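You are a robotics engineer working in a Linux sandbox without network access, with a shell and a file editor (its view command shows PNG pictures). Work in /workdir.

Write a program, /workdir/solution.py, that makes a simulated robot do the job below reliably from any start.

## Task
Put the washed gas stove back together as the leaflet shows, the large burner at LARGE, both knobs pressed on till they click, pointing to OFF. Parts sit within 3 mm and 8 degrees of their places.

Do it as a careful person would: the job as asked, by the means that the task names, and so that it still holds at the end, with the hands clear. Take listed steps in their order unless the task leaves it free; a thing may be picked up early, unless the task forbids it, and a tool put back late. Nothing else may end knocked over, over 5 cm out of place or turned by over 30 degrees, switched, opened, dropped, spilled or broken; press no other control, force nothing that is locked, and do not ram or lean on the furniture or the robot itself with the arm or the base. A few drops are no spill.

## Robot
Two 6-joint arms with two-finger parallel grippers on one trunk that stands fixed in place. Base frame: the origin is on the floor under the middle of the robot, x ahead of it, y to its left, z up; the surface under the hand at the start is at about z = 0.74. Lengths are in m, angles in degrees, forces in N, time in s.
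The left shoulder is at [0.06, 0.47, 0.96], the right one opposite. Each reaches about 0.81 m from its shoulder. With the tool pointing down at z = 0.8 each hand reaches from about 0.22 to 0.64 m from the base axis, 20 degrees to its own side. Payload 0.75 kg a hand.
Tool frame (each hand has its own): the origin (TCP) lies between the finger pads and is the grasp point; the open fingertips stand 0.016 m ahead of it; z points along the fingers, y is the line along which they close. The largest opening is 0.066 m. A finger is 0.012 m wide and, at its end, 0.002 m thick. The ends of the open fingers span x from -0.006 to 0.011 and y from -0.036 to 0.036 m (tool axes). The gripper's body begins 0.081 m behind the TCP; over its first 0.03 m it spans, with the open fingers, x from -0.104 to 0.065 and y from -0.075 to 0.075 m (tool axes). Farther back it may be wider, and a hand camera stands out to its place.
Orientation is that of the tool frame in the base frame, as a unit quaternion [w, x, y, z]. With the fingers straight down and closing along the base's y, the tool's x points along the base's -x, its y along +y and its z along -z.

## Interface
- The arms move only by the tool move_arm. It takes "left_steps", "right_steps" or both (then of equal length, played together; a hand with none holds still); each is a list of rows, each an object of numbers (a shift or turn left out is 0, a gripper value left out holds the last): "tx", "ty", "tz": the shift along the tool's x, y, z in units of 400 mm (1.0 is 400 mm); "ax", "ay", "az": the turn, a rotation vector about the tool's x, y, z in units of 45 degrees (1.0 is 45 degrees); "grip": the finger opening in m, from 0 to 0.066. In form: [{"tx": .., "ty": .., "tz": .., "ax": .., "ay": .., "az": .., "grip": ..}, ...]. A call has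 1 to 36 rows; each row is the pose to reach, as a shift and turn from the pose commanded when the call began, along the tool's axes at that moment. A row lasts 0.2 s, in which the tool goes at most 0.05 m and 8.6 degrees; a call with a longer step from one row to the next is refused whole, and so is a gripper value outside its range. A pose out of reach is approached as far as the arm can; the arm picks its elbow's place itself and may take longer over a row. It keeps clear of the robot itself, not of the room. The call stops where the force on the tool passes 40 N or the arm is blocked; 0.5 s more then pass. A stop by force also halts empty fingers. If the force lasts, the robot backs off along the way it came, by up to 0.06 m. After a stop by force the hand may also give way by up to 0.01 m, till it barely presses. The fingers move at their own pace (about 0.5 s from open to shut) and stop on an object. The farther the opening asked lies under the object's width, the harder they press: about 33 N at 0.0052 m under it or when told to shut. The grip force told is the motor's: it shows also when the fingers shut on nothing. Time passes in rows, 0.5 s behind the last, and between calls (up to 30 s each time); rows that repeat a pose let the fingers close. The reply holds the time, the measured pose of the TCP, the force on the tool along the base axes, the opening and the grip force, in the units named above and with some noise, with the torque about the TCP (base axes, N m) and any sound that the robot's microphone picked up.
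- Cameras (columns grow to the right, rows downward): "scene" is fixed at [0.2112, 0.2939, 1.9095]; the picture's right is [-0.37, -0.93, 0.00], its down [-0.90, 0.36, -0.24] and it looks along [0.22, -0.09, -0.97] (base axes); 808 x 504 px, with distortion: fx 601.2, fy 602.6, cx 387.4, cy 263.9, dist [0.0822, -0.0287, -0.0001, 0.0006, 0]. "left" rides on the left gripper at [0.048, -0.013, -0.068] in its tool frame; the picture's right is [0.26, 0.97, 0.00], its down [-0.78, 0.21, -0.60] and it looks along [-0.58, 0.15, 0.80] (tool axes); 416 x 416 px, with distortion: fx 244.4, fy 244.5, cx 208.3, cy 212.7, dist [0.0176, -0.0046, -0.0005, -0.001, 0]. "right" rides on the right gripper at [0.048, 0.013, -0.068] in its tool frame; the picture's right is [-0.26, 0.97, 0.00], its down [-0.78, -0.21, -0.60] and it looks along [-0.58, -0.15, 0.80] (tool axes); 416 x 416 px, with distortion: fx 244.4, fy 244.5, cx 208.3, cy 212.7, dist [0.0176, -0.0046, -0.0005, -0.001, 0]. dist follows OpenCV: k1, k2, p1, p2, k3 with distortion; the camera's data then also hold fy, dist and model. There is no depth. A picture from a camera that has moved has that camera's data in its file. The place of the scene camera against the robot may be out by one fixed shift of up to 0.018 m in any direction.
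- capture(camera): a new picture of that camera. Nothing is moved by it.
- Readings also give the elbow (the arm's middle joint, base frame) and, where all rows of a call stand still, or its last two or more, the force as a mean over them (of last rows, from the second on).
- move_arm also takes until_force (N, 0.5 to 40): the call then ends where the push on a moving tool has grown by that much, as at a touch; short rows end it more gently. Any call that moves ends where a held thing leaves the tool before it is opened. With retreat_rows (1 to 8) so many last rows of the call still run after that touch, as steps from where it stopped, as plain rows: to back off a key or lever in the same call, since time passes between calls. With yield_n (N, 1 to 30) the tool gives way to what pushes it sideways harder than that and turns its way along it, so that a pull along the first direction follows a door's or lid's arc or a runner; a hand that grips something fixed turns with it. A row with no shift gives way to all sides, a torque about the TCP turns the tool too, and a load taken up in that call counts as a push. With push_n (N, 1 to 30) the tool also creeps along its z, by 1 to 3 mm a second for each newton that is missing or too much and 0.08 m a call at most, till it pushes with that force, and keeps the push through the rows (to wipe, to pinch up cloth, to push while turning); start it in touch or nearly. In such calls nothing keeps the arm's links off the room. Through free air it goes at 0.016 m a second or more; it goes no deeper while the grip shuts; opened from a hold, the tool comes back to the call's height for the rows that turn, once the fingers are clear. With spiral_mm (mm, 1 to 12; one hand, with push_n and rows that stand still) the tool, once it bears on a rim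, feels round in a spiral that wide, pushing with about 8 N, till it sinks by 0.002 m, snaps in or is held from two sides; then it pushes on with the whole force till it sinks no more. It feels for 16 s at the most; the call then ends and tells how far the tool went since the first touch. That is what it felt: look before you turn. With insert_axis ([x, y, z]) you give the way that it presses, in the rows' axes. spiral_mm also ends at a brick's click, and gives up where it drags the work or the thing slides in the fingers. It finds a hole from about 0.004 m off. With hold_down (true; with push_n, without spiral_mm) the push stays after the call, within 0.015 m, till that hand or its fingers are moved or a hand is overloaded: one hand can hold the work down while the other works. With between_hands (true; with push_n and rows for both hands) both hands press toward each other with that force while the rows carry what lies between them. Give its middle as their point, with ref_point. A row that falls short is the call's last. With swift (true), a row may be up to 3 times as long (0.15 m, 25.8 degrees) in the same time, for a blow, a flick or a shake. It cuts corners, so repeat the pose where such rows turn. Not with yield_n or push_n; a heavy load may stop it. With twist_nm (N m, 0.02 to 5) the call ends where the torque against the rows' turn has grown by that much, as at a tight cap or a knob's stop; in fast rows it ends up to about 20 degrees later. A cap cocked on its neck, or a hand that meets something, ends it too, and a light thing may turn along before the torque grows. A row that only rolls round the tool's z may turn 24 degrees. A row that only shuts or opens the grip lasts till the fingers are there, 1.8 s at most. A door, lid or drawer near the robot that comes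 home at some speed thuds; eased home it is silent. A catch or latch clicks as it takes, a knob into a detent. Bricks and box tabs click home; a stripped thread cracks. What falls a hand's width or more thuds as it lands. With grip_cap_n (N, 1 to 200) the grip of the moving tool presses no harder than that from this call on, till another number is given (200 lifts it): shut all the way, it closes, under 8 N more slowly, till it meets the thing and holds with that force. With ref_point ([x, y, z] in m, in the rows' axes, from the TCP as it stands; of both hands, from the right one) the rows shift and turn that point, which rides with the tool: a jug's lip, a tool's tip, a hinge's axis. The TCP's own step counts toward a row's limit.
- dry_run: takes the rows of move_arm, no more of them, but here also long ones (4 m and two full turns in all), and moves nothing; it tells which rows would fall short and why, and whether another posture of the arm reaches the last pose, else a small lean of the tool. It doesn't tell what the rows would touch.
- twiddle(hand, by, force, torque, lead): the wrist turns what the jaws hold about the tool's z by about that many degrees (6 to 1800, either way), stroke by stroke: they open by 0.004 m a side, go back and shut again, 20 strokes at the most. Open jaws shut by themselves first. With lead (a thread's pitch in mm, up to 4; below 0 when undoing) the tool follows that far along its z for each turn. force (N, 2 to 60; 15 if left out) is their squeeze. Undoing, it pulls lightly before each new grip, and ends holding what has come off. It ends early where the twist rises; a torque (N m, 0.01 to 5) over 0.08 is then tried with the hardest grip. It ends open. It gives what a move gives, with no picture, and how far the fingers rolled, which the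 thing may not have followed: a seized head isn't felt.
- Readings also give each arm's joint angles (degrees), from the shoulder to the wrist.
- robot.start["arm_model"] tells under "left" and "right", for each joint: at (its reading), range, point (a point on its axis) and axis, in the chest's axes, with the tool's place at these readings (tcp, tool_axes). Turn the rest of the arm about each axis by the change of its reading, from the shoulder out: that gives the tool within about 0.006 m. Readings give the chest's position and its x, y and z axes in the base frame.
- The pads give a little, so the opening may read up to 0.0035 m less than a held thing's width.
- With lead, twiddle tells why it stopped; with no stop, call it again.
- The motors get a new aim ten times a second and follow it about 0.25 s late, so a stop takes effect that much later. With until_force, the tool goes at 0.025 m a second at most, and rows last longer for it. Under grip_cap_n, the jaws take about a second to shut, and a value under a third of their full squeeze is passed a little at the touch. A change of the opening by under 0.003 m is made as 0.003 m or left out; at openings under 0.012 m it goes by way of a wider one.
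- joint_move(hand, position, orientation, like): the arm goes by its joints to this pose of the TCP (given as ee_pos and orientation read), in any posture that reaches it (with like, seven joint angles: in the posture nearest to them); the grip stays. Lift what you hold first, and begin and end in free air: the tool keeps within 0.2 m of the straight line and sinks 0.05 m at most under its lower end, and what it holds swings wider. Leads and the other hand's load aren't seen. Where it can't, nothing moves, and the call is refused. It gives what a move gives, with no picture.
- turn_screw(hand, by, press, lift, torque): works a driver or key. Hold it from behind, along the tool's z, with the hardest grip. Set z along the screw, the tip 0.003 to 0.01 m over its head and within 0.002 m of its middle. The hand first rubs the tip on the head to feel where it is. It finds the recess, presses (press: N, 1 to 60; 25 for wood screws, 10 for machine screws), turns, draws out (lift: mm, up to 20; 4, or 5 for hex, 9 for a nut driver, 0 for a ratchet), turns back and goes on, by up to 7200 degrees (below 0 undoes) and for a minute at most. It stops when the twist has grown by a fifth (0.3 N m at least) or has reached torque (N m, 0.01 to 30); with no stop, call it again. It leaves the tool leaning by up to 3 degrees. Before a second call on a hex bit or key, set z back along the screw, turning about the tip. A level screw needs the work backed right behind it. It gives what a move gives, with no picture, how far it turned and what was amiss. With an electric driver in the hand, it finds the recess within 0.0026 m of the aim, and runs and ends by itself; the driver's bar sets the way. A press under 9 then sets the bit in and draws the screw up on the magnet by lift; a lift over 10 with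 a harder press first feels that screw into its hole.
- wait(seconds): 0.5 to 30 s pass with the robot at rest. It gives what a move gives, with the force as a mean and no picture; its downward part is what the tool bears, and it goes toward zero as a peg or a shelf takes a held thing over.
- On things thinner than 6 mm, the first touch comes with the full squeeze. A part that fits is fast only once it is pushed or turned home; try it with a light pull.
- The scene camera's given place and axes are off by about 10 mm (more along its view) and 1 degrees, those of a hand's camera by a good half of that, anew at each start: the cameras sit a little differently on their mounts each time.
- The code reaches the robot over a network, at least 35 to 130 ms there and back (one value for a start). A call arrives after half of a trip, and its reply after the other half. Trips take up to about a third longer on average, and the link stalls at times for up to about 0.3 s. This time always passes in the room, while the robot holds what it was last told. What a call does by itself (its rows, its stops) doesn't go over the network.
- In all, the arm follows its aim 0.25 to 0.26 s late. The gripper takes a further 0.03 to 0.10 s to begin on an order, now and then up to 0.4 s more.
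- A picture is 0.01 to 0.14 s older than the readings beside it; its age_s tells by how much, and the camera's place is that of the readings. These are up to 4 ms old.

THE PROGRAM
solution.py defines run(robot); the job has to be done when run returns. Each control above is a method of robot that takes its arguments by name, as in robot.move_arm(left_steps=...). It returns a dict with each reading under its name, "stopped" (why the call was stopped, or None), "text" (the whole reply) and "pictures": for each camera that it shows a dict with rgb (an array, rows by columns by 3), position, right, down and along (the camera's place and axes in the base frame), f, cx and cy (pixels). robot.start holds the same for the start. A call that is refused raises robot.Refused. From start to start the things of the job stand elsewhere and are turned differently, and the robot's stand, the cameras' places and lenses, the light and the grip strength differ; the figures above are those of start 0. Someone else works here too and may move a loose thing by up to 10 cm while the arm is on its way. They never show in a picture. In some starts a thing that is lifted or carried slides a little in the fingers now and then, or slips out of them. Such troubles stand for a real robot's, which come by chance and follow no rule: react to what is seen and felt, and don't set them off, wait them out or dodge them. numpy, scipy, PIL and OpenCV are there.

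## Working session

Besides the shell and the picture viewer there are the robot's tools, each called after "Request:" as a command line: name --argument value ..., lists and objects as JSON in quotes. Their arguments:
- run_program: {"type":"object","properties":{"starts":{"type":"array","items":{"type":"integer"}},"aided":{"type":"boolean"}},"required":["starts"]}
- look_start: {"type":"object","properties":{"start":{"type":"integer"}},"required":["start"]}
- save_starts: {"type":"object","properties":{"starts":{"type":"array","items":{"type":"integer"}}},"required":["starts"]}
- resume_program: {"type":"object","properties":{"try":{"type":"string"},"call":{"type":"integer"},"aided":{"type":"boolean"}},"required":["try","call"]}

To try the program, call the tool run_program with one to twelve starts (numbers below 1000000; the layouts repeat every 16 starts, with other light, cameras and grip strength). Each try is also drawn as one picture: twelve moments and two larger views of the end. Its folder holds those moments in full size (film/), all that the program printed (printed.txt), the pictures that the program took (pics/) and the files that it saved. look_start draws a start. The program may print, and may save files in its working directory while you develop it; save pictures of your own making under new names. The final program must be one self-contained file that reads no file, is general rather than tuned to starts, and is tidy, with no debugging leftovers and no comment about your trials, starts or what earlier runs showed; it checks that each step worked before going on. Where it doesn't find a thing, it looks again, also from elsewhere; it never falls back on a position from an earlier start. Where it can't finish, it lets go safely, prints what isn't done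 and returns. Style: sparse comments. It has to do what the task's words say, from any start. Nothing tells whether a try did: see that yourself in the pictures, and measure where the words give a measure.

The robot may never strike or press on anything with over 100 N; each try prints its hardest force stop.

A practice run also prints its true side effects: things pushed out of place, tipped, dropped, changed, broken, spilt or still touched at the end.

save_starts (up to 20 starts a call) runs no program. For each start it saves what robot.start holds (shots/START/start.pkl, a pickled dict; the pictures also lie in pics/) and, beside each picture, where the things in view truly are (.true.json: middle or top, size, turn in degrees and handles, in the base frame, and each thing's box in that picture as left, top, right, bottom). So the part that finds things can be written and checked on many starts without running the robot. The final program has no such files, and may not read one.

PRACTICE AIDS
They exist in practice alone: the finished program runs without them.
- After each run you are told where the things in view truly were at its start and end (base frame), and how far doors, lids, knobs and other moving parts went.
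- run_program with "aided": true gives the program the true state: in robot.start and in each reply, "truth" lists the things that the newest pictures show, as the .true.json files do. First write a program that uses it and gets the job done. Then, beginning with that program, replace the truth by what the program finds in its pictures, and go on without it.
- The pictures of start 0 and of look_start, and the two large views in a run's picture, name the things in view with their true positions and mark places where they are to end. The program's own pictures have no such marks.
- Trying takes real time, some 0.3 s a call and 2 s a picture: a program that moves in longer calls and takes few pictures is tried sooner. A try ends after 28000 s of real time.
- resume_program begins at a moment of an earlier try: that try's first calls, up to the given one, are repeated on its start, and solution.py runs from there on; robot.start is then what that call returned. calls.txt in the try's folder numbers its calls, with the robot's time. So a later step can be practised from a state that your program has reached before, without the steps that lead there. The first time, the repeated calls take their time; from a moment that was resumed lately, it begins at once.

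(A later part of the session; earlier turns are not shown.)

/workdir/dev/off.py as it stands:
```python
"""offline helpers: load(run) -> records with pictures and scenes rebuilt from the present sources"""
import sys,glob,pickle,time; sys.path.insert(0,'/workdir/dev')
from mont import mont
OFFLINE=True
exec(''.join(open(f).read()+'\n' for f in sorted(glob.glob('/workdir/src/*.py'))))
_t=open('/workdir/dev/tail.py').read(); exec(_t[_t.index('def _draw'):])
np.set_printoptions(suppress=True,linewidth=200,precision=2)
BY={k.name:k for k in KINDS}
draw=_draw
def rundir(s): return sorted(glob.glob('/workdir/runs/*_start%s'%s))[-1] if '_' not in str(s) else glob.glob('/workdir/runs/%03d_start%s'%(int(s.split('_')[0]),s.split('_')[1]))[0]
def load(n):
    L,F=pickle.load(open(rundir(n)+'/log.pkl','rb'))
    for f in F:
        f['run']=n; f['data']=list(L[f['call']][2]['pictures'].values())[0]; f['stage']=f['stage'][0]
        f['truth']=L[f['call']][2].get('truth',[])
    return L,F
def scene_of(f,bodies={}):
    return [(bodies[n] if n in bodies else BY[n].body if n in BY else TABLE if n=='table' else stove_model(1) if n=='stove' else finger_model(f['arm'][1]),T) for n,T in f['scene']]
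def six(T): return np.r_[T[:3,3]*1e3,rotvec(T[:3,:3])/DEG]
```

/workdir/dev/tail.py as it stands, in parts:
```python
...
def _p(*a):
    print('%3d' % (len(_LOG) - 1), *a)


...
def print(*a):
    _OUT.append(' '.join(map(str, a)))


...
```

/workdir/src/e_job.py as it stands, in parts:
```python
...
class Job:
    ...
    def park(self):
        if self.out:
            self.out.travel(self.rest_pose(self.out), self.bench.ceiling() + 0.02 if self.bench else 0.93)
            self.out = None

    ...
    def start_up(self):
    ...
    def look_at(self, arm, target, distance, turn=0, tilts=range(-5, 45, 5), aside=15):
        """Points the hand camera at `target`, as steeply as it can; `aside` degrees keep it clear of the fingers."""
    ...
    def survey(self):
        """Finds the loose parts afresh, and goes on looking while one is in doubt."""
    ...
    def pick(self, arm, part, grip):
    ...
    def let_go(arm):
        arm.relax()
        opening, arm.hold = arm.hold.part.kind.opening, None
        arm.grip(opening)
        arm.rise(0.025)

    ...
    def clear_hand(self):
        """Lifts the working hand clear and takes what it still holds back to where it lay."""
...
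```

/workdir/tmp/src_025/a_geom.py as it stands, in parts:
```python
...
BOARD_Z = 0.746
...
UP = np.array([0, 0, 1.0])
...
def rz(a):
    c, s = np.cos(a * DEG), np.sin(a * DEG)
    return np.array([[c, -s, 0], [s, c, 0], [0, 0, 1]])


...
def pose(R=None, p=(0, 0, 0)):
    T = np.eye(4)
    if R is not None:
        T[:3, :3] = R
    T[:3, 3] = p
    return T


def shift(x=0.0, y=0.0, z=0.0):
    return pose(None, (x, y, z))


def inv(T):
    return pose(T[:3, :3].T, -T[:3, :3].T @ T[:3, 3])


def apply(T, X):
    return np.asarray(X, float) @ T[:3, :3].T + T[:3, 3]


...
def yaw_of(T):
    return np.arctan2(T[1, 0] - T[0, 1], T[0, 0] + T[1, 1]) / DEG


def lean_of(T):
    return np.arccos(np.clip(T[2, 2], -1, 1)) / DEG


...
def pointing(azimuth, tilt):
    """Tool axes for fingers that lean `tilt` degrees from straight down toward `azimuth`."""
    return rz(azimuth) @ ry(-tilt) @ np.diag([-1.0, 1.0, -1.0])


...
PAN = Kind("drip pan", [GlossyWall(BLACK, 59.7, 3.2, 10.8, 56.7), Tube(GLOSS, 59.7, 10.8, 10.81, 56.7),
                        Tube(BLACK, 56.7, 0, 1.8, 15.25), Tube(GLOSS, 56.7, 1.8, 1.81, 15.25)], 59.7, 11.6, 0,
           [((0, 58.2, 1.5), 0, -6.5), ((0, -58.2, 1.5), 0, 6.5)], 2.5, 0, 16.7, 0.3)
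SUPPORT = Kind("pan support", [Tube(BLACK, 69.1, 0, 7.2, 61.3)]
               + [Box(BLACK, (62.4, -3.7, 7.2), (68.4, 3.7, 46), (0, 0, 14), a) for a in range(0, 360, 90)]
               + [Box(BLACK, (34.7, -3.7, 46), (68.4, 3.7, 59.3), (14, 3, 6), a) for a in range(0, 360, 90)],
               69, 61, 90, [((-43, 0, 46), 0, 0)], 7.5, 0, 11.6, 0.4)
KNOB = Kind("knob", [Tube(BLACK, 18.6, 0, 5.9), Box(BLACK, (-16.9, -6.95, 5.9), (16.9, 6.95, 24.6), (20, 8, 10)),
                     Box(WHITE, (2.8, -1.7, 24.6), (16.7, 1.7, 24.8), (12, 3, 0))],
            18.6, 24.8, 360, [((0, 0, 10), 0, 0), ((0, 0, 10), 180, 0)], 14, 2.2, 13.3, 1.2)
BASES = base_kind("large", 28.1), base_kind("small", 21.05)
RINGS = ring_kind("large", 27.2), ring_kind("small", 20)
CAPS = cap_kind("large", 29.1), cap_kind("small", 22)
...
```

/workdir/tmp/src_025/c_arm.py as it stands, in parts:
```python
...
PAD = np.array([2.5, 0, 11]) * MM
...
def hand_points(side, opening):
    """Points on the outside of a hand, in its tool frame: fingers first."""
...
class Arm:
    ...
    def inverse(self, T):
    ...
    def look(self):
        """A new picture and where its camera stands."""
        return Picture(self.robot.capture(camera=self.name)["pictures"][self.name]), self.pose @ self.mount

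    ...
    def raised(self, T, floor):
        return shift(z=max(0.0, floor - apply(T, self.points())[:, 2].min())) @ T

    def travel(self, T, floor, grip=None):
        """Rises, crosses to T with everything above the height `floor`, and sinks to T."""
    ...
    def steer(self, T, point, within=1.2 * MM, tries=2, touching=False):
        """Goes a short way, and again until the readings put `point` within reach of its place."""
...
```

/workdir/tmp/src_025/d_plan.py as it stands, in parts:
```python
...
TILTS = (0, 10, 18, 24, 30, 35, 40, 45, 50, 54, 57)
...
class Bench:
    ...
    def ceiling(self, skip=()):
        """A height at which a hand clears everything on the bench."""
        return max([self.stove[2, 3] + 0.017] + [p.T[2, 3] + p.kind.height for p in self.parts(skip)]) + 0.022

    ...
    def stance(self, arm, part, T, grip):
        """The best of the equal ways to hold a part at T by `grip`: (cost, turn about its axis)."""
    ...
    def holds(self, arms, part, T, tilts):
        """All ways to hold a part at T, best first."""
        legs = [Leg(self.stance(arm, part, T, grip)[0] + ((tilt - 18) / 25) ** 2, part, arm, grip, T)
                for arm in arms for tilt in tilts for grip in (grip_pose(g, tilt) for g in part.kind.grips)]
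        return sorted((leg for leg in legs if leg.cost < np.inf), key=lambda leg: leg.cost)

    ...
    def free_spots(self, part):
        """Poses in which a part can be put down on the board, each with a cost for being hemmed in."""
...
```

```bash
cd /workdir; cat src/b_vision.py; cat dev/slips.py; cat dev/tail.py; cat tmp/drop2.py
```

```text
# ---------------------------------------------------------------- fitting outlines
# A scene is a list of (body, pose in the camera's frame).

class Picture:
    def __init__(self, data):
        self.rgb = np.asarray(data["rgb"])
        self.size = np.array(self.rgb.shape[1::-1])
        U, _, V = np.linalg.svd(np.stack([data["right"], data["down"], data["along"]], 1))
        self.T = pose(U @ V, data["position"])
        self.K = np.array([[data["f"], 0, data["cx"]], [0, data.get("fy", data["f"]), data["cy"]], [0, 0, 1.0]])
        self.dist = np.array(data.get("dist", np.zeros(5)), float)
        r, g, b = cv2.split(cv2.GaussianBlur(self.rgb.astype(np.float32), (0, 0), 0.7))
        total = r + g + b
        self.look = np.dstack([total / 300, 2 * (r - b) / (total + 40), 3 * (r - g) / (total + 40)])

    def pixels(self, X):
        z = np.maximum(X[..., 2], 1e-3)
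        x, y = np.clip(X[..., 0] / z, -1.3, 1.3), np.clip(X[..., 1] / z, -1.3, 1.3)
        k1, k2, p1, p2, k3 = self.dist
        r2 = x * x + y * y
        g = 1 + r2 * (k1 + r2 * (k2 + r2 * k3))
        u, v = x * g + 2 * p1 * x * y + p2 * (r2 + 2 * x * x), y * g + p1 * (r2 + 2 * y * y) + 2 * p2 * x * y
        return np.stack([self.K[0, 0] * u + self.K[0, 2], self.K[1, 1] * v + self.K[1, 2]], -1)

    def rays(self, uv):
        xy = cv2.undistortPoints(np.asarray(uv, float).reshape(-1, 1, 2), self.K, self.dist).reshape(-1, 2)
        return np.c_[xy, np.ones(len(xy))]

    def within(self, uv, border=4):
        return ((uv > border) & (uv < self.size - 1 - border)).all(-1)


def sample(image, uv):
    return cv2.remap(image, uv.astype(np.float32), None, cv2.INTER_LINEAR, borderMode=cv2.BORDER_REPLICATE)


def cast(scene, rays):
    depth, material = np.full(len(rays), np.inf), np.full(len(rays), ANY)
    for body, T in scene:
        eye, d = inv(T)[:3, 3], rays @ T[:3, :3]
        for solid in body:
            t = solid.hit(eye, d)
            nearer = t < depth
            depth[nearer], material[nearer] = t[nearer], solid.material
    return depth, material


def strength(change, jump):
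    """How well a change of look answers an expected one. Gloss can reverse a change of brightness."""
    answer = (change * jump).sum(-1)
    return np.maximum(answer, (jump[..., 0] != 0) * (0.5 * np.linalg.norm(change, axis=-1) - 0.01))


class Outline:
    """The edge points of one body that should show, with the change of look across each."""

    def __init__(self, pic, scene, index):
        body, T = scene[index]
        eye = inv(T)[:3, 3]
        P, steps = map(np.vstack, zip(*(solid.edges(eye) for solid in body)))
        X = apply(T, P)
        uv = pic.pixels(X)
        along = (pic.pixels(apply(T, P + 0.01 * steps)) - uv) * 100
        length = np.linalg.norm(along, axis=1) + 1e-9
        normal, jump = np.c_[-along[:, 1], along[:, 0]] / length[:, None], np.zeros_like(P)
        k = np.flatnonzero((X[:, 2] > 0.02) & pic.within(uv))
        if len(k):
            rays = np.vstack([X[k] / X[k, 2:], pic.rays(uv[k] + 0.25 * normal[k]), pic.rays(uv[k] - 0.25 * normal[k])])
            depth, material = (a.reshape(3, -1) for a in cast(scene, rays))
            jump[k] = LOOK[material[1]] - LOOK[material[2]] + [1e-6, 0, 0]
            jump[k[np.isin(material[1:], (RED, BLUE)).any(0)], 0] = 0
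            k = k[(depth[0] > X[k, 2] - 0.6 * MM) & (np.linalg.norm(jump[k], axis=1) > 0.25)]
        self.index, self.P, self.uv, self.normal = index, P[k], uv[k], normal[k]
        self.jump = jump[k] / (jump[k] ** 2).sum(1)[:, None]
        self.span = np.minimum(length[k] / 2.5, 1)

    def seek(self, pic, reach):
        """Finds the best edge within `reach` pixels across each point."""
        s = np.arange(-reach - 1, reach + 1.01, 0.5)
        line = self.uv[:, None] + s[None, :, None] * self.normal[:, None]
        side = self.normal[:, None, ::-1] * [1, -1]
        profile = sum(sample(pic.look, line + a * side) for a in (-1, 0, 1)) / 3
        g, s = strength(profile[:, 2:] - profile[:, :-2], self.jump[:, None]), s[1:-1]
        peaks = g[:, 1:-1] * ((g[:, 1:-1] >= g[:, 2:]) & (g[:, 1:-1] > g[:, :-2]))
        rows, j = np.arange(len(g)), np.argmax(np.tanh(peaks / 0.22) * np.exp(-0.7 * (s[1:-1] / reach) ** 2), 1)
        a, b, c = g[rows, j], g[rows, j + 1], g[rows, j + 2]
        offset = s[j + 1] + 0.25 * np.clip((a - c) / np.minimum(a - 2 * b + c, -1e-6), -1, 1)
        self.found = self.uv + offset[:, None] * self.normal
        self.weight = np.clip(peaks[rows, j] / 0.15 - 0.25, 0, 1) * self.span

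    def misfit(self, pic, scene):
        return ((pic.pixels(apply(scene[self.index][1], self.P)) - self.found) * self.normal).sum(1)


def turns_about(axis, angles, centre=(0, 0, 0)):
    return [shift(*centre) @ nudge(np.r_[0, 0, 0, np.multiply(axis, a * DEG)]) @ inv(shift(*centre)) for a in angles]


def scan(pic, scene, index, shifts, turns=(np.eye(4),), blur=1.5):
    """Tries a body at all shifts and turns, given in its own frame; gives the best move."""
    soft = cv2.GaussianBlur(pic.look, (0, 0), blur)
    gx, gy = (cv2.Sobel(soft, -1, *k, scale=0.3 * blur) for k in ((1, 0), (0, 1)))
    body, T = scene[index]
    best, move = -1.0, np.eye(4)
    for turn in turns:
        o = Outline(pic, scene[:index] + [(body, T @ turn)] + scene[index + 1:], index)
        if len(o.P) < 8:
            continue
        k = slice(None, None, 1 + len(o.P) // 250)
        uv = pic.pixels(apply(T, apply(turn, o.P[k])[None] + shifts[:, None]))
        change = sample(gx, uv) * o.normal[k, :1] + sample(gy, uv) * o.normal[k, 1:]
        g = np.tanh(strength(change, o.jump[k]) / 0.3) * pic.within(uv, 1)
        score = g @ o.span[k] / (o.span[k].sum() + 5)
        if score.max() > best:
            best, move = score.max(), shift(*shifts[score.argmax()]) @ turn
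    return move


class Fit:
    """Robust fit of the parameters x of build(x), a scene whose first `count` bodies are measured.

    sigma: the prior's spread for each parameter, or a square root of its covariance;
    match[i]: share of body i's outline that lies on an edge; seen[i]: length of that outline.
    """

    def __init__(self, pic, build, sigma, count=1, reaches=(6, 4, 3, 2), start=None):
        unit, root = np.eye(len(sigma)), sigma if sigma.ndim == 2 else np.diag(sigma)
        u, H = np.zeros(len(sigma)) if start is None else np.linalg.pinv(root) @ start, unit
        for reach in reaches:
            self.match, self.seen = np.zeros(count), np.zeros(count)
            scene = build(root @ u)
            outlines = [o for o in (Outline(pic, scene, i) for i in range(count)) if len(o.P)]
            if not outlines:
                break
            for o in outlines:
                o.seek(pic, reach)

            def misfit(u):
                scene = build(root @ u)
                return np.concatenate([o.misfit(pic, scene) for o in outlines])

            r, weight = misfit(u), np.concatenate([o.weight / (1 + o.weight.sum() / 100) for o in outlines])
            J = np.stack([(misfit(u + 1e-3 * e) - r) * 1e3 for e in unit], 1)
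            step = np.zeros(len(u))
            for scale in np.geomspace(reach, max(0.6, reach / 5), 6):
                w = weight / (1 + ((r + J @ step) / scale) ** 2) ** 2 / 1.2 ** 2
                H = J.T @ (J * w[:, None]) + unit
                step = -np.linalg.solve(H, J.T @ (w * r) + u)
            u = u + step
            scene = build(root @ u)
            for o in outlines:
                self.seen[o.index] = o.span.sum()
                self.match[o.index] = o.weight @ (np.abs(o.misfit(pic, scene)) < 1) / (o.span.sum() + 3)
        self.x, self.cov = root @ u, root @ np.linalg.inv(H) @ root.T
        self.scene = build(self.x)


def fit_body(pic, body, T, others, sigma, reaches=(6, 4, 3, 2)):
    """Refines the pose T (camera frame) of one body among others that stay."""
    fit = Fit(pic, lambda x: [(body, T @ nudge(x))] + others, sigma, 1, reaches)
    return fit.scene[0][1], fit


def blue_spots(pic, count=10):
    """Small spots that are bluer than all round them, as (pixel, amount of blue), strongest first."""
    warm = cv2.GaussianBlur(pic.look[..., 1], (0, 0), 0.8)
    around = [cv2.warpAffine(cv2.GaussianBlur(warm, (0, 0), 1.2), np.c_[np.eye(2), 7 * rz(a)[:2, 0]], warm.shape[::-1],
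                             borderMode=cv2.BORDER_REPLICATE) for a in range(0, 360, 45)]
    score = (np.sort(around, 0)[1] - warm) * (pic.look[..., 0] > 0.3)
    spots = []
    while len(spots) < count and score.max() > 0.15:
        v, u = np.unravel_index(score.argmax(), score.shape)
        patch = cv2.getRectSubPix(warm, (13, 13), (float(u), float(v)))
        blue = np.maximum(np.median([a[v, u] for a in around]) - patch - 0.05, 0)
        spots.append((np.array([u, v]) + blue.ravel() @ grid(np.arange(-6, 7), np.arange(-6, 7)) / blue.sum(), blue.sum()))
        cv2.circle(score, (int(u), int(v)), 8, 0, -1)
    return spots


def find_stove(pic, camera, others):
    """Finds the two blue dots of the deck; the bigger one marks LARGE. Gives (match, pose, side)."""
    dots = []
    for uv, area in blue_spots(pic):
        ray = camera[:3, :3] @ pic.rays(uv)[0]
        depth = (BOARD_Z + DECK - camera[2, 3]) / ray[2]
        dots.append((camera[:3, 3] + ray * depth, area * depth ** 2 / -ray[2]))
    best = 0.0, None, 1
    for left, left_area in dots:
        for right, right_area in dots:
            d = left - right
            if abs(np.linalg.norm(d) - 2 * DOT_Y * MM) < 0.04:
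                large = 1 if left_area > right_area else -1
                T = pose(rz(np.arctan2(-d[0], d[1]) / DEG), (left + right) / 2) @ shift(-SPINDLE_X * MM)
                T, fit = fit_body(pic, stove_model(large), inv(camera) @ T, others + [(TABLE, inv(camera) @ T)],
                                  spread(10, 10, 15, 1.5, 1.5, 2), (8, 6, 4, 3, 2))
                best = max(best, (fit.match[0], camera @ T, large), key=lambda b: b[0])
    return best


def fit_stove(pic, body, T, others, across):
    """Searches `across` mm round the stove's pose T (camera frame) and fits it there."""
    steps = np.arange(-across, across + 1, 3) * MM
    scene = [(body, T), (TABLE, T)] + others
    T = T @ scan(pic, scene, 0, grid(steps, steps, [0]), turns_about(UP, np.arange(-6, 7, 2)), 3.0)
    return Fit(pic, lambda x: [(body, T @ nudge(x)), (TABLE, T @ nudge(x))] + others,
               spread(20, 20, 20, 4, 4, 4), 1, (14, 10, 6, 4, 3, 2))


class TopView:
    """A picture laid flat on a level plane, with what each spot looks like."""
    CELL = 2 * MM

    def __init__(self, pic, camera, z, others):
        self.xs, self.ys = np.arange(0.16, 1.0, self.CELL), np.arange(-0.7, 0.9, self.CELL)
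        X = apply(inv(camera), np.stack(np.broadcast_arrays(self.xs[:, None], self.ys[None], z), -1))
        uv = pic.pixels(X)
        shown = (X[..., 2] > 0.03) & pic.within(uv, 2)
        coarse = grid(np.arange(0, pic.size[0], 4.0), np.arange(0, pic.size[1], 4.0))
        hidden = np.isfinite(cast(others, pic.rays(coarse))[0]).reshape(-1, len(np.arange(0, pic.size[0], 4)))
        shown &= sample(cv2.dilate(hidden.astype(np.float32), np.ones((3, 3))), uv / 4) < 0.5
        bright, warm, _ = cv2.split(sample(pic.look, uv))
        bluish = shown & (warm < 0.06) & (bright > 0.6)
        light, tint = (np.median(bright[bluish]), np.median(warm[bluish])) if bluish.sum() > 500 else (1.15, -0.08)
        black = np.clip((0.62 - bright / light) / 0.15, 0, 1)
        brass = np.clip((warm - tint - 0.55) / 0.2, 0, 1) * (bright > 0.35 * light)
        alu = np.clip((warm - tint - 0.07) / 0.08, 0, 1) * (1 - black) * (1 - brass)
        self.maps = {m: (v * shown).astype(np.float32) for m, v in ((BLACK, black), (BRASS, brass), (ALU, alu))}
        self.board = (shown * np.clip(1 - black - brass - alu, 0, 1)).astype(np.float32)

    def mean_over(self, image, inner, outer):
        n = int(outer / self.CELL) + 1
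        r = np.hypot(*np.mgrid[-n:n + 1, -n:n + 1]) * self.CELL
        ring = ((r >= inner) & (r <= outer)).astype(np.float32)
        return cv2.filter2D(image, -1, ring / ring.sum(), borderType=cv2.BORDER_CONSTANT)

    def candidates(self, kind, count=5):
        """Spots where a disc or ring of the part's colour and size lies, best first."""
        own, r = self.maps[kind.material], kind.radius
        inner = {SUPPORT: 0.061, PAN: 0.02}.get(kind, 0.012 if kind in RINGS else 0)
        score = self.mean_over(own, inner, r - MM) - self.mean_over(own, r + 3 * MM, r + 9 * MM)
        if kind is SUPPORT:
            score -= self.mean_over(own, 0.02, 0.055)
        score *= np.clip(0.4 + self.mean_over(self.board, r + 3 * MM, r + 15 * MM), 0, 1)
        spots = []
        while len(spots) < count and score.max() > 0.2:
            i, j = np.unravel_index(score.argmax(), score.shape)
            spots.append((score[i, j], self.xs[i], self.ys[j]))
            cv2.circle(score, (int(j), int(i)), int(r / self.CELL), 0, -1)
        return spots


def home_in(pic, kind, T, others, across, sigma, heights=(0,), turns=None):
    """Searches `across` mm round a part's pose T (camera frame), at each height, and keeps the best fit."""
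    if turns is None:
        turns = turns_about(UP, np.arange(0, kind.period or 1, 7.5 if kind is SUPPORT else 15))
    far = T[2, 3] > 0.5
    cell = max(1.5, 1.25 * T[2, 3] / pic.K[0, 0] / MM)
    steps = np.arange(-across, across + 0.1, cell)
    sigma = sigma * [1, 1, 1, 1, 1, 1 if kind.period else 0]
    fits = []
    for height in heights:
        move = scan(pic, [(kind.body, T)] + others, 0, grid(steps, steps, [height]) * MM, turns, 1.0 if far else 1.5)
        fits.append(fit_body(pic, kind.body, T @ move, others, sigma, (3, 2, 2) if far else (6, 4, 3, 2)))
    return max(fits, key=lambda f: f[1].match[0] - ((inv(T) @ f[0])[2, 3] / 0.02) ** 2)


def home_in_askew(pic, kind, T, others, across):
    """Like home_in, for a part that may lean on something."""
    leans = [np.eye(4)] + [turn for a in range(0, 360, 60) for turn in turns_about(rz(a)[0], [14])]
    yaws = turns_about(UP, np.arange(0, kind.period or 1, 15 if kind is SUPPORT else 30))
    return home_in(pic, kind, T @ shift(z=4 * MM), others, across, spread(5, 5, 4, 6, 6, 12), (-4, 4),
                   [lean @ yaw for lean in leans for yaw in yaws])


def upright(kind, T):
    """The level pose of a part that has its middle where it is in T."""
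    middle = UP * kind.height / 2
    return pose(rz(yaw_of(T)), apply(T, middle) - middle)


def filled(pic, kind, T, others):
    """Share of what would show of a part at T (camera frame) that has the part's colour."""
    steps = np.linspace(-1.3, 1.3, 40) * kind.radius
    uv = pic.pixels(apply(T, grid(steps, steps, [kind.height / 2])))
    rays = pic.rays(uv)
    own = (cast([(kind.body, T)], rays)[0] < cast(others, rays)[0]) & pic.within(uv)
    bright, warm, _ = sample(pic.look, uv[None])[0].T
    black, brass = bright < 0.55 * np.percentile(pic.look[..., 0], 75), warm > 0.65
    return (own & {BLACK: black, BRASS: brass, ALU: ~black & ~brass}[kind.material]).sum() / (own.sum() + 5)


def jet_shows(pic, jet):
    """Tells whether the brass side of the jet (camera frame) is in view, as it is once a pan is down."""
    eye = inv(jet)[:3, 3]
    a, z = grid(np.arctan2(eye[1], eye[0]) + np.linspace(-0.7, 0.7, 7), np.arange(5, 13, 1.5)).T
    uv = pic.pixels(apply(jet, np.c_[13.65 * np.cos(a), 13.65 * np.sin(a), z] * MM))
    r, g, b = np.median(sample(pic.rgb.astype(np.float32), uv[None])[0], 0)
    return (r - b) / (r + g + b + 3) > 0.37


def find_parts(pic, camera, others, backdrop, kinds):
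    """What looks like parts that stand on the board, as (score, kind, pose)."""
    view, found = TopView(pic, camera, BOARD_Z + 0.014, others + [(TABLE[1:], backdrop[1])]), []
    for kind in kinds:
        for score, x, y in view.candidates(kind):
            T, fit = home_in(pic, kind, inv(camera) @ shift(x, y, BOARD_Z), others + [backdrop], 9,
                             spread(5, 5, 2, 0.3, 0.3, 8))
            if fit.match[0] > 0.25 and fit.seen[0] > 10 and fit.match[0] + score > 0.9:
                found.append((fit.match[0] + score, kind, level(camera @ T)))
    return found


def distinct(found):
    """Keeps the best of finds that overlap, best first."""
    kept = []
    for score, kind, T in sorted(found, key=lambda f: -f[0]):
        if all(np.linalg.norm((T - U)[:2, 3]) > 0.75 * (kind.radius + k.radius) for _, k, U in kept):
            kept.append((score, kind, T))
    return kept
import sys,pickle,glob; sys.path.insert(0,'/workdir/dev')
from off import *
for d in sys.argv[1:]:
    L,F=pickle.load(open(d+'/log.pkl','rb')); tr=open(d+'/trace.txt').read().split('\n')
    picks=[(int(l[:3]),l[4:]) for l in tr if 'PICK' in l]
    for i,(n,kw,r) in enumerate(L):
        if r.get('stopped') and 'left the tool' in r['stopped']:
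            side='left' if 'left_steps' in kw else 'right'; pk=[p for p in picks if p[0]<i][-1]
            shut=max(j for j in range(i) if L[j][0]=='move_arm' and L[j][1].get(side+'_steps',[{}])[-1].get('grip')==0.0)
            name=' '.join(pk[1].split()[1:-4]); p0=np.array(L[shut][2][side+'_ee_pos']); p1=np.array(r[side+'_ee_pos'])
            nxt=[L[j][2] for j in range(i,len(L)) if L[j][0]=='capture' and L[j][1]['camera']=='scene']
            T=[t for t in (nxt[0].get('truth',[]) if nxt else []) if name in t['name']]
            t=min(T,key=lambda t:np.linalg.norm(t['centre'][:2]-p1[:2])) if T else None
            print(d[5:],i,name,side,'t %.1f after grip'%(r['clock']-L[shut][2]['clock']),'moved',((p1-p0)*1e3).round(),'at',p1,'w',r[side+'_gripper_width'],r.get('heard'),'->',t and (t['centre'],t.get('size')))


# ================= development wrapper =================
import pickle as _pk, traceback as _tb, time as _time
_LOG, _FITS, _J, _SNAP = [], [], [], []
np.set_printoptions(suppress=True, linewidth=200, precision=1)


class _Rec:
    def __init__(s, robot):
        s._r, s.start, s.Refused = robot, robot.start, robot.Refused
        _LOG.append(('start', {}, robot.start))

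    def __getattr__(s, name):
        def call(**kw):
            r = getattr(s._r, name)(**kw)
            _LOG.append((name, kw, r))
            if name != 'capture':
                extra = [l for l in r['text'].split('\n') if l and not l.startswith(('left_', 'right_', 'chest', 'clock', 'left joints', 'right joints', 'stops so', 'truth'))]
                if extra or r['stopped']: _p('   !!', r['stopped'], extra)
            return r
        return call


def _p(*a):
    print('%3d' % (len(_LOG) - 1), *a)


def _wrap(cls, name, after=None, before=None):
    f = getattr(cls, name)
    def g(*a, **k):
        if before: before(*a, **k)
        try:
            r = f(*a, **k)
        except Miss as e:
            if name in ('sight', 'watch', 'check_hold'): _p('  MISS', name, e, _m())
            raise
        if after: after(r, *a, **k)
        return r
    setattr(cls, name, g)


def _best(call):
    F = [f for f in _FITS if f.call == call]; F = [f for f in F if f.stage == F[-1].stage and len(f.match) == len(F[-1].match)]
    if F[-1].stage == ['watch']: return max(F, key=lambda f: f.match[1:] @ np.sqrt(f.seen[1:]))
    return max(F, key=lambda f: f.match[0]) if F[-1].stage in (['sight'], ['check_hold'], ['search_round']) else F[-1]


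def _m():
    f = _best(_FITS[-1].call)
    return 'm ' + ' '.join('%.2f/%d' % ms for ms in zip(f.match, f.seen))


def _six(T):
    return '%s %s' % (T[:3, 3] * 1e3, rotvec(T[:3, :3]) / DEG)


_DONE = []


def _compact():
    if _FITS:
        f = _best(_FITS[-1].call)
        if 'OFFLINE' not in globals(): cv2.imwrite('fit%03d.jpg' % f.call, _draw(f)[..., ::-1], [1, 85])
        _DONE.append(dict(call=f.call, stage=f.stage, cam=f.cam, arm=getattr(f, 'arm', None), match=f.match, seen=f.seen, scene=[(_name(b), T) for b, T in f.scene]))
        _FITS.clear()


def _fit_after(r, f, pic, *a, **k):
    f.pic, f.call = pic, len(_LOG) - 1
    _FITS.append(f)
    if len(_FITS) > 1 and _FITS[-2].call != f.call: _FITS.pop(); _compact(); _FITS.append(f)
    import sys
    f.stage = [fr.name for fr in _tb.extract_stack() if fr.name in ('sight', 'watch', 'check_hold', 'calibrate', 'find_fingers', 'survey', 'start_up', 'search_round')][-1:]
    f.cam = None
    if _J and _J[0].out is not None:
        f.cam = _J[0].out.pose @ _J[0].out.mount
        f.arm = (_J[0].out.name, _J[0].out.opening, _J[0].out.hold is not None)


def _name(body):
    for k in KINDS:
        if body is k.body: return k.name
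    return 'table' if body is TABLE else 'stove' if len(body) > 8 else 'fingers'


def _watch(r, j, arm, part, side, *a, **k):
    _SNAP[-1]['watches'].append(dict(call=len(_LOG) - 1, held=arm.hold is not None, opening=arm.opening, loose=a[1] if len(a) > 1 else False, seat_off=(inv(j.bench.seat(part.kind, side)) @ r)[:3, 3], off=(inv(j.bench.guide(part.kind, side)) @ r)[:3, 3], stack=[p.T.copy() for p in j.bench.fitted[side]])) if _SNAP else 0
    o = inv(j.bench.seat(part.kind, side)) @ r; c = j.bench.seat(part.kind, side)
    _p('  watch' if arm.hold else '  CHECK', o[:3, 3] * 1e3, 'lean %.1f' % lean_of(o), 'yaw %.1f' % wrap(yaw_of(o), part.kind.period) if part.kind.period else '', 'err', _six(inv(c) @ a[0].error @ c), _m(), 'F', arm.reply[arm.name + '_contact_force'], arm.hold.x / spread(1, 1, 1, 1, 1, 1) if arm.hold else '')


_wrap(Fit, '__init__', _fit_after)
_wrap(Job, 'find_fingers', lambda r, j, arm: _p('fingers', _six(arm.mount), _m()))
_wrap(Job, 'solve_offsets', lambda r, j: _p(' view', j.views[-1][0].offsets, _m(), _six(inv(j.views[-1][0].forward(j.views[-1][1] + j.views[-1][0].offsets) @ j.views[-1][0].mount @ j.views[-1][2]) @ j.bench.stove)))
_wrap(Job, '__init__', lambda r, j, *a: _J.append(j))
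_wrap(Job, 'start_up', lambda r, j: (0, _p('stove', _six(j.bench.stove), [a.give[:, 2].round(2).tolist() for a in j.arms])))
_wrap(Job, 'survey', lambda r, j, *a: _p('survey', [(p.kind.name, *(p.T[:2, 3] * 1e3).round().astype(int).tolist()) for p in j.bench.loose]))
_wrap(Job, 'pick', None, lambda j, arm, part, grip: _p('PICK', part.kind.name, arm.name, 'tilt %.0f' % (180 - lean_of(grip)), 't=%.0f' % max(a.reply['clock'] for a in j.arms)))
_wrap(Job, 'sight', lambda r, j, arm, part, *a, **k: _p('  sight', (inv(part.T) @ r)[:3, 3] * 1e3, 'z %.1f' % ((r[2, 3] - BOARD_Z) * 1e3), 'pad', apply(inv(r) @ arm.pose, PAD) * 1e3, _m()))
_wrap(Job, 'check_hold', lambda r, j, arm, *a: a or _p('  hold', arm.hold.x / spread(1, 1, 1, 1, 1, 1), 'lean %.1f' % lean_of(arm.pose @ arm.hold.T), 'w %.1f' % (arm.opening * 1e3), 'm %.2f' % arm.hold.match))
_wrap(Job, 'watch', _watch)
_wrap(Job, 'fit_part', None, lambda j, arm, part, side: _SNAP.append(dict(watches=[], stove=j.bench.stove.copy(), large=j.bench.large, side=side, kind=part.kind.name, arm=arm.name,
      loose=[(p.kind.name, p.T.copy()) for p in j.bench.loose if p is not part], fitted={s: [(p.kind.name, p.T.copy()) for p in P] for s, P in j.bench.fitted.items()},
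      offsets=arm.offsets.copy(), mount=arm.mount, hold={k: v for k, v in vars(arm.hold).items() if k != 'part'})))
_wrap(Job, 'inspect', lambda r, j, arm, part, side: _p('  INSPECT', r, 'bias', part.bias[:2] * 1e3, 'tilt %.0f' % (180 - lean_of(arm.pose)), [((inv(j.bench.seat(p.kind, side)) @ p.T)[:2, 3] * 1e3).round(1).tolist() for p in j.bench.fitted[side]]))
_js = jet_shows
def jet_shows(*a):
    r = _js(*a); _p('  jet', r); return r
_wrap(Job, 'search_round', lambda r, j, part: _p('SEARCH', part.kind.name, part.T[:3, 3] * 1e3, [(round(float(s), 2), (T[:3, 3] * 1e3).round().tolist()) for s, k, T in distinct(r)]))
_wrap(Job, 'put_down', lambda r, j, arm, part, spot: _p('PUT', spot[:3, 3] * 1e3))
_wrap(Arm, 'push', lambda r, a, f: _p('  push', f, a.force, a.clicked))
_wrap(Arm, 'feel', lambda r, a, *x: _p('  feel', a.force))
_run = run
_print = print
_OUT = []


def print(*a):
    _OUT.append(' '.join(map(str, a)))


def run(robot):
    t0 = _time.process_time()
    try:
        robot = _Rec(robot)
        _run(robot)
        robot.capture(camera='scene')
    except Exception:
        print(_tb.format_exc())
    finally:
        print('cpu %.0f s, pictures %d' % (_time.process_time() - t0, sum(l[0] == 'capture' for l in _LOG)))
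        _print('\n'.join([l[:200] for l in _OUT if not l[:3].strip().isdigit() or 'MISS' in l][-12:]))
        if 'OFFLINE' not in globals():
            open('trace.txt', 'w').write('\n'.join(_OUT) + '\n')
            _compact()
            _pk.dump((_LOG, _DONE), open('log.pkl', 'wb'))
            _pk.dump(_SNAP, open('snap.pkl', 'wb'))


def _draw(f, k=2):
    im = cv2.resize((255 * (f.pic.rgb / 255.) ** 0.7).astype(np.uint8), None, fx=k, fy=k, interpolation=cv2.INTER_CUBIC)
    for i in range(len(f.match)):
        o = Outline(f.pic, f.scene, i)
        for u, v in (o.uv + 0.5) * k - 0.5:
            cv2.circle(im, (int(round(u * 8)), int(round(v * 8))), 6, [(0, 255, 0), (255, 0, 255), (0, 255, 255), (255, 255, 0)][i % 4], -1, cv2.LINE_AA, 3)
    return im[::-1, ::-1] if im.shape[0] == im.shape[1] else im
# dev only: blinds the scene camera at first and drops parts over the stove
_rng = []
_fit_part0 = Job.fit_part
_dropped = set()
def _fit_drop(j, arm, part, side):
    if not _rng: _rng.append(np.random.default_rng(int(j.robot.start['pictures']['scene']['rgb'].sum())))
    rng = _rng[0]; kind = part.kind
    if (kind, side) not in _dropped and rng.random() < (0.8 if kind in BASES else 0.2):
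        _dropped.add((kind, side))
        seat = j.bench.seat(kind, side); turn = pose(rz(j.bench.stance(arm, part, seat, arm.hold.grip)[1]))
        mode = rng.integers(2) if kind not in BASES + (KNOB,) else 0
        if mode: T, h = seat, kind.entry + 0.008
        else: T, h = j.bench.stove @ shift(-0.045 if kind.radius < 0.04 else -0.02, 0.0 if kind.radius < 0.04 else 0.0) @ pose(seat[:3, :3] @ j.bench.stove[:3, :3].T), 0.04
        arm.travel(arm.carrying(T @ turn @ shift(z=h)), j.bench.ceiling([part]))
        arm.grip(0.066 if kind.width > 0.03 else 0.04)
        print('DROP', kind.name, 'seat' if mode else 'deck')
        raise Miss('dropped')
    return _fit_part0(j, arm, part, side)
Job.fit_part = _fit_drop
```

```bash
cd /workdir; du -sh runs; ls runs/*/log.pkl | wc -l; python3 dev/slips.py $(ls runs/*/trace.txt | sed 's/.trace.txt//' | while read d; do [ -f $d/log.pkl ] && grep -q "left the tool" $d/trace.txt && echo $d; done) 2>&1 | cut -c1-260
```

```text
6.1G	runs
42
019_start115 374 large burner cap left t 3.9 after grip moved [ 4. -0. 80.] at [0.42 0.39 0.85] w 0.0 None -> ([0.42, 0.386, 0.754], [0.058, 0.058, 0.016])
019_start116 50 drip pan left t 6.7 after grip moved [ 2.  1. 72.] at [0.45 0.37 0.84] w 0.0 None -> ([0.409, 0.368, 0.752], [0.119, 0.119, 0.012])
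019_start118 50 drip pan left t 8.6 after grip moved [ 33. -68.  96.] at [0.53 0.43 0.87] w 0.0 thud -> ([0.471, 0.511, 0.752], [0.119, 0.119, 0.012])
019_start118 182 large flame ring left t 4.9 after grip moved [ 12.   3. 113.] at [0.43 0.2  0.88] w 0.0 None -> ([0.416, 0.205, 0.752], [0.054, 0.054, 0.013])
019_start118 335 pan support right t 6.3 after grip moved [ -4.  21. 136.] at [ 0.61 -0.17  0.95] w 0.0 None -> ([0.597, -0.186, 0.776], [0.138, 0.138, 0.061])
019_start118 427 knob left t 14.5 after grip moved [ 56. 464.  76.] at [0.49 0.48 0.85] w 0.0 thud -> ([0.491, 0.485, 0.758], [0.037, 0.037, 0.025])
020_start125 78 large burner base left t 5.7 after grip moved [-3.  1. 86.] at [0.42 0.01 0.86] w 0.0 None -> ([0.414, 0.006, 0.761], [0.056, 0.056, 0.03])
020_start125 277 small flame ring left t 3.9 after grip moved [-1. -1. 73.] at [ 0.43 -0.02  0.84] w 0.0 None -> ([0.429, -0.028, 0.752], [0.04, 0.04, 0.013])
020_start125 296 small flame ring left t 5.2 after grip moved [-0.  1. 76.] at [ 0.43 -0.02  0.84] w 0.0 None -> ([0.434, -0.021, 0.752], [0.04, 0.04, 0.013])
020_start125 399 pan support left t 3.9 after grip moved [-5.  1. 57.] at [0.64 0.54 0.87] w 0.0 None -> ([0.67, 0.563, 0.776], [0.138, 0.138, 0.061])
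020_start130 412 pan support left t 4.2 after grip moved [-1.  3. 84.] at [ 0.36 -0.04  0.9 ] w 0.0 None -> ([0.362, -0.051, 0.776], [0.138, 0.138, 0.061])
020_start131 367 small burner cap left t 6.0 after grip moved [ 3. -1. 92.] at [0.54 0.53 0.86] w 0.0 None -> ([0.55, 0.534, 0.754], [0.044, 0.044, 0.016])
021_start153 258 small burner cap right t 1.6 after grip moved [-1.  1. 31.] at [ 0.29 -0.26  0.8 ] w 0.0 None -> ([0.288, -0.256, 0.754], [0.044, 0.044, 0.016])
022_start161 162 drip pan left t 8.2 after grip moved [-8.  2. 48.] at [0.55 0.07 0.88] w 0.0 None -> ([0.619, 0.101, 0.821], [0.119, 0.119, 0.012])
022_start168 225 small flame ring left t 1.8 after grip moved [ 2. -1. 31.] at [0.33 0.05 0.8 ] w 0.0 None -> ([0.327, 0.055, 0.752], [0.04, 0.04, 0.013])
023_start177 76 drip pan left t 2.2 after grip moved [-1.  0. 28.] at [ 0.33 -0.13  0.8 ] w 0.0 None -> ([0.382, -0.133, 0.752], [0.119, 0.119, 0.012])
023_start177 287 small burner cap left t 4.0 after grip moved [-1. -0. 95.] at [0.31 0.08 0.87] w 0.0 None -> ([0.301, 0.085, 0.754], [0.044, 0.044, 0.016])
023_start180 254 large burner cap left t 1.7 after grip moved [ 3. -2. 34.] at [0.32 0.21 0.8 ] w 0.0 None -> ([0.323, 0.208, 0.754], [0.058, 0.058, 0.016])
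023_start183 46 drip pan left t 1.6 after grip moved [ 1.  0. 30.] at [0.48 0.5  0.8 ] w 0.0 None -> ([0.42, 0.521, 0.752], [0.119, 0.119, 0.012])
024_start197 193 large burner base right t 1.5 after grip moved [-1. -0. 27.] at [ 0.5  -0.19  0.81] w 0.0 None -> ([0.503, -0.185, 0.761], [0.056, 0.056, 0.03])
024_start197 350 large burner cap left t 2.1 after grip moved [ 2.  0. 32.] at [0.32 0.33 0.8 ] w 0.0108 None -> ([0.325, 0.335, 0.754], [0.058, 0.058, 0.016])
024_start197 423 pan support left t 8.2 after grip moved [ -24. -248.  121.] at [0.55 0.26 0.93] w 0.0 None -> ([0.576, 0.24, 0.84], [0.138, 0.138, 0.061])
025_start200 156 small burner base left t 5.2 after grip moved [-0. -0. 75.] at [ 0.39 -0.    0.86] w 0.0 None -> ([0.393, -0.001, 0.761], [0.042, 0.042, 0.03])
025_start206 104 large burner base left t 2.4 after grip moved [ 1. -1. 30.] at [ 0.42 -0.07  0.81] w 0.0 None -> ([0.42, -0.073, 0.761], [0.056, 0.056, 0.03])
```

```bash
cd /workdir; cp -r src tmp/src_026; cat dev/build.sh; cat > tmp/tip1.py <<'E'
# dev only: tips upright parts over, and takes pictures of them
def _tip(j, part, angle):
    bench = j.bench; best = None
    mid = {**{k: 9.8 for k in CAPS}, **{k: 6.4 for k in RINGS}, **{k: 20.6 for k in BASES}, KNOB: 15}[part.kind]
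    first = bench.holds(j.arms, part, part.T, TILTS)
    first.sort(key=lambda l: l.cost - 0.5 * (180 - lean_of(l.grip)))
    spots = sorted(bench.free_spots(part), key=lambda s: s[0] + 10 * abs(apply(inv(bench.stove), s[1][:3, 3])[0] + 0.2) + 2 * np.linalg.norm((s[1] - part.T)[:2, 3]))
    for leg in first[:4]:
        t1 = 180 - lean_of(leg.grip); t2 = max(t1 - angle, -62)
        R = pointing(0, t2); G = pose(R, UP * (part.kind.radius + 0.004) - R @ PAD)
        G = shift(z=max(0, 0.008 - apply(G, hand_points(leg.arm.side, 0.066))[:, 2].min())) @ G
        for cost, T in spots[:60]:
            c, turn = bench.stance(leg.arm, part, T, G)
            if c < 4:
                best = leg, T @ pose(rz(turn)) @ G; break
        if best: break
    if not best:
        print('NO TIP', part.kind.name); return
    leg, tool = best; arm = leg.arm
    print('TIP', part.kind.name, arm.name, 't1 %.0f t2 %.0f' % (t1, t2), 'h %.0f' % (apply(G, PAD)[2] * 1e3), arm.inverse(tool))
    j.pick(arm, part, leg.grip)
    arm.travel(shift(z=0.014) @ tool, bench.ceiling([part]))
    arm.steer(tool, PAD, tries=1, touching=True)
    arm.look(); _p('  pic held', arm.force)
    j.let_go(arm)
    arm.look(); _p('  pic free', arm.force)
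    T = shift(*apply(tool, PAD)[:2], BOARD_Z) @ pose(rz(yaw_of(T)))
    part.T = shift(*(-0.012 * tool[:2, 2]), 0) @ T
    j.look_at(arm, part.T[:3, 3], 0.22); arm.look(); _p('  pic far')
    for leg in bench.holds([arm], part, part.T, TILTS)[:1]:
        grip = pose(rz(bench.stance(arm, part, part.T, leg.grip)[1])) @ leg.grip
        arm.travel(arm.raised(shift(z=0.05) @ part.T @ grip, BOARD_Z + 0.075), bench.ceiling(), part.kind.opening)
        arm.look(); _p('  pic near')


def run(robot):
    job = Job(robot)
    job.start_up(); job.survey()
    for part in list(job.bench.loose):
        if part.kind not in (PAN, SUPPORT):
            try:
                _tip(job, part, 116)
            except Miss as m:
                print('MISS', m); job.clear_hand()
    job.park()
E
dev/build.sh dev tmp/tip1.py
```

```text
#!/bin/bash
# build.sh [dev|final] [extra.py]
cd /workdir
out=solution.py; : > $out
for f in src/*.py $2; do [ -s $out ] && printf '\n\n' >> $out; cat $f >> $out; done
[ "$1" = dev ] && cat dev/tail.py >> $out
python3 -m py_compile $out && wc -l $out
1734 solution.py
```

Request:
run_program --starts '[5600,5601]' --aided true

```text
start 5600: the program ran to its end; ended at 598 s after 223 calls; force stops 0; side effects: none; picture: runs/030_start5600/film.png
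truly, at the start (base frame, m): table-top gas stove middle [0.597, 0.169, 0.782], turned -91.0 degrees; drip pan middle [0.454, 0.502, 0.752], turned -171.0 degrees; large burner base middle [0.338, -0.151, 0.761], turned 139.0 degrees; large flame ring middle [0.418, 0.113, 0.752], turned -135.0 degrees; large burner cap middle [0.361, 0.377, 0.754], turned -91.0 degrees; pan support middle [0.678, 0.507, 0.776], turned 49.0 degrees; drip pan middle [0.452, -0.129, 0.752], turned -91.0 degrees; small burner base middle [0.387, 0.282, 0.761], turned -146.0 degrees; small flame ring middle [0.305, 0.069, 0.752], turned -24.0 degrees; small burner cap middle [0.32, 0.169, 0.754], turned -177.0 degrees; pan support middle [0.646, -0.194, 0.776], turned -59.0 degrees; stove knob middle [0.315, 0.313, 0.758], turned -15.0 degrees; stove knob middle [0.372, -0.004, 0.758], turned -165.0 degrees; blue work board middle [0.622, 0.168, 0.743], turned -91.0 degrees
truly, at the end (base frame, m): table-top gas stove middle [0.597, 0.169, 0.782], turned -91.0 degrees; drip pan middle [0.454, 0.502, 0.752], turned -171.0 degrees; large burner base middle [0.404, -0.25, 0.761], turned -63.0 degrees; large flame ring middle [0.418, 0.113, 0.752], turned -134.0 degrees; large burner cap middle [0.388, 0.369, 0.754], turned 59.0 degrees; pan support middle [0.678, 0.507, 0.776], turned 49.0 degrees; drip pan middle [0.452, -0.129, 0.752], turned -91.0 degrees; small burner base middle [0.394, 0.259, 0.761], turned -50.0 degrees; small flame ring middle [0.359, 0.07, 0.752], turned -114.0 degrees; small burner cap middle [0.372, 0.213, 0.754], turned -28.0 degrees; pan support middle [0.646, -0.194, 0.776], turned -59.0 degrees; stove knob middle [0.301, 0.263, 0.758], turned 148.0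 degrees; stove knob middle [0.441, 0.009, 0.758], turned -91.0 degrees; tomato carton middle [0.39, 0.711, 0.759], turned -4.0 degrees
truly, parts that move: brown carton right bottom flap turns from 90 (shut) to 0 (open) degrees: -0 at the start, -0 to -0 on the way, -0 at the end
TIP large burner base right t1 57 t2 -59 h 44 [13.  46.7 92.  50.8 82.2 36.6]
TIP small burner base left t1 57 t2 -59 h 44 [-52.8  47.3  90.7  46.7  85.5  34.6]
TIP large flame ring left t1 54 t2 -62 h 52 [-69.6  51.7  81.2  63.4  77.3  47.8]
MISS the left arm was stopped: stopped in row 6 (left hand): the held thing left the tool; the commanded pose is now the measured one
TIP small flame ring right t1 54 t2 -62 h 52 [46.1 57.1 69.5 79.9 53.1 63.7]
TIP large burner cap left t1 54 t2 -62 h 52 [-43.1  37.8 114.5  57.7  74.9  26.4]
TIP small burner cap left t1 57 t2 -59 h 44 [-66.4  47.2  90.9  51.2  82.2  37.4]
MISS the left arm was stopped: stopped in row 36 (left hand): the held thing left the tool; the commanded pose is now the measured one
TIP knob left t1 57 t2 -59 h 44 [ -1.7  36.3 117.9 -51.4  73.6 -23.4]
TIP knob right t1 57 t2 -59 h 44 [ 71.7  54.2  75.1 -74.   58.2 -60.1]
cpu 61 s, pictures 78

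start 5601: the program ran to its end; ended at 624 s after 242 calls; force stops 1, the hardest at 50 N; side effects: none; picture: runs/030_start5601/film.png
truly, at the start (base frame, m): table-top gas stove middle [0.582, 0.193, 0.782], turned -90.0 degrees; drip pan middle [0.451, 0.52, 0.752], turned -7.0 degrees; large burner base middle [0.404, 0.028, 0.761], turned -90.0 degrees; large flame ring middle [0.304, 0.239, 0.752], turned -59.0 degrees; large burner cap middle [0.343, 0.398, 0.754], turned -90.0 degrees; pan support middle [0.66, 0.535, 0.776], turned 113.0 degrees; drip pan middle [0.384, -0.136, 0.752], turned 31.0 degrees; small burner base middle [0.408, 0.151, 0.761], turned 48.0 degrees; small flame ring middle [0.395, 0.289, 0.752], turned 154.0 degrees; small burner cap middle [0.302, 0.085, 0.754], turned -179.0 degrees; pan support middle [0.649, -0.14, 0.776], turned -19.0 degrees; stove knob middle [0.309, 0.325, 0.758], turned 164.0 degrees; stove knob middle [0.311, 0.156, 0.758], turned 42.0 degrees; blue work board middle [0.607, 0.193, 0.743], turned -90.0 degrees
truly, at the end (base frame, m): table-top gas stove middle [0.582, 0.193, 0.782], turned -90.0 degrees; drip pan middle [0.451, 0.52, 0.752], turned -7.0 degrees; large burner base middle [0.36, 0.013, 0.761], turned 110.0 degrees; large flame ring middle [0.365, 0.204, 0.752], turned -81.0 degrees; large burner cap middle [0.374, 0.39, 0.754], turned 69.0 degrees; pan support middle [0.66, 0.535, 0.776], turned 113.0 degrees; drip pan middle [0.384, -0.136, 0.752], turned 31.0 degrees; small burner base middle [0.376, 0.124, 0.761], turned 40.0 degrees; small flame ring middle [0.377, 0.294, 0.752], turned -74.0 degrees; small burner cap middle [0.306, 0.122,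 0.754], turned 143.0 degrees; pan support middle [0.649, -0.14, 0.776], turned -19.0 degrees; stove knob middle [0.322, 0.451, 0.758], turned 135.0 degrees; stove knob middle [0.32, 0.159, 0.758], turned 54.0 degrees; tomato carton middle [0.34, 0.761, 0.759], turned -4.0 degrees
truly, parts that move: brown carton right bottom flap turns from 90 (shut) to 0 (open) degrees: -0 at the start, -0 to -0 on the way, -0 at the end
TIP large burner base left t1 57 t2 -59 h 44 [-73.6  53.6  76.6  68.5  66.4  56.1]
TIP small burner base left t1 57 t2 -59 h 44 [-67.2  51.   82.4  55.9  80.5  44.7]
TIP large flame ring left t1 54 t2 -62 h 52 [-64.4  41.9 104.   62.3  74.7  34.1]
TIP small flame ring left t1 54 t2 -62 h 52 [-57.1  35.3 121.4  71.7  67.3  25.1]
TIP large burner cap left t1 57 t2 -59 h 44 [-39.5  37.7 114.1  50.2  75.4  25.1]
TIP small burner cap right t1 57 t2 -59 h 44 [51.1 52.9 78.1 82.2 48.  60.7]
MISS the right arm was stopped: stopped in row 9 (right hand): the held thing left the tool; the commanded pose is now the measured one
TIP knob left t1 57 t2 -59 h 44 [ 25.1  42.  103.2 -29.7  88.6 -19.2]
TIP knob left t1 18 t2 -62 h 52 [ -0.4  29.7 141.7 -86.2  62.2  -9.8]
MISS the left arm was stopped: stopped in row 3 (left hand): the force on the tool passed its limit at 50 N (the readings are from after the stop); the commanded pose is now the measured one
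cpu 69 s, pictures 82
```

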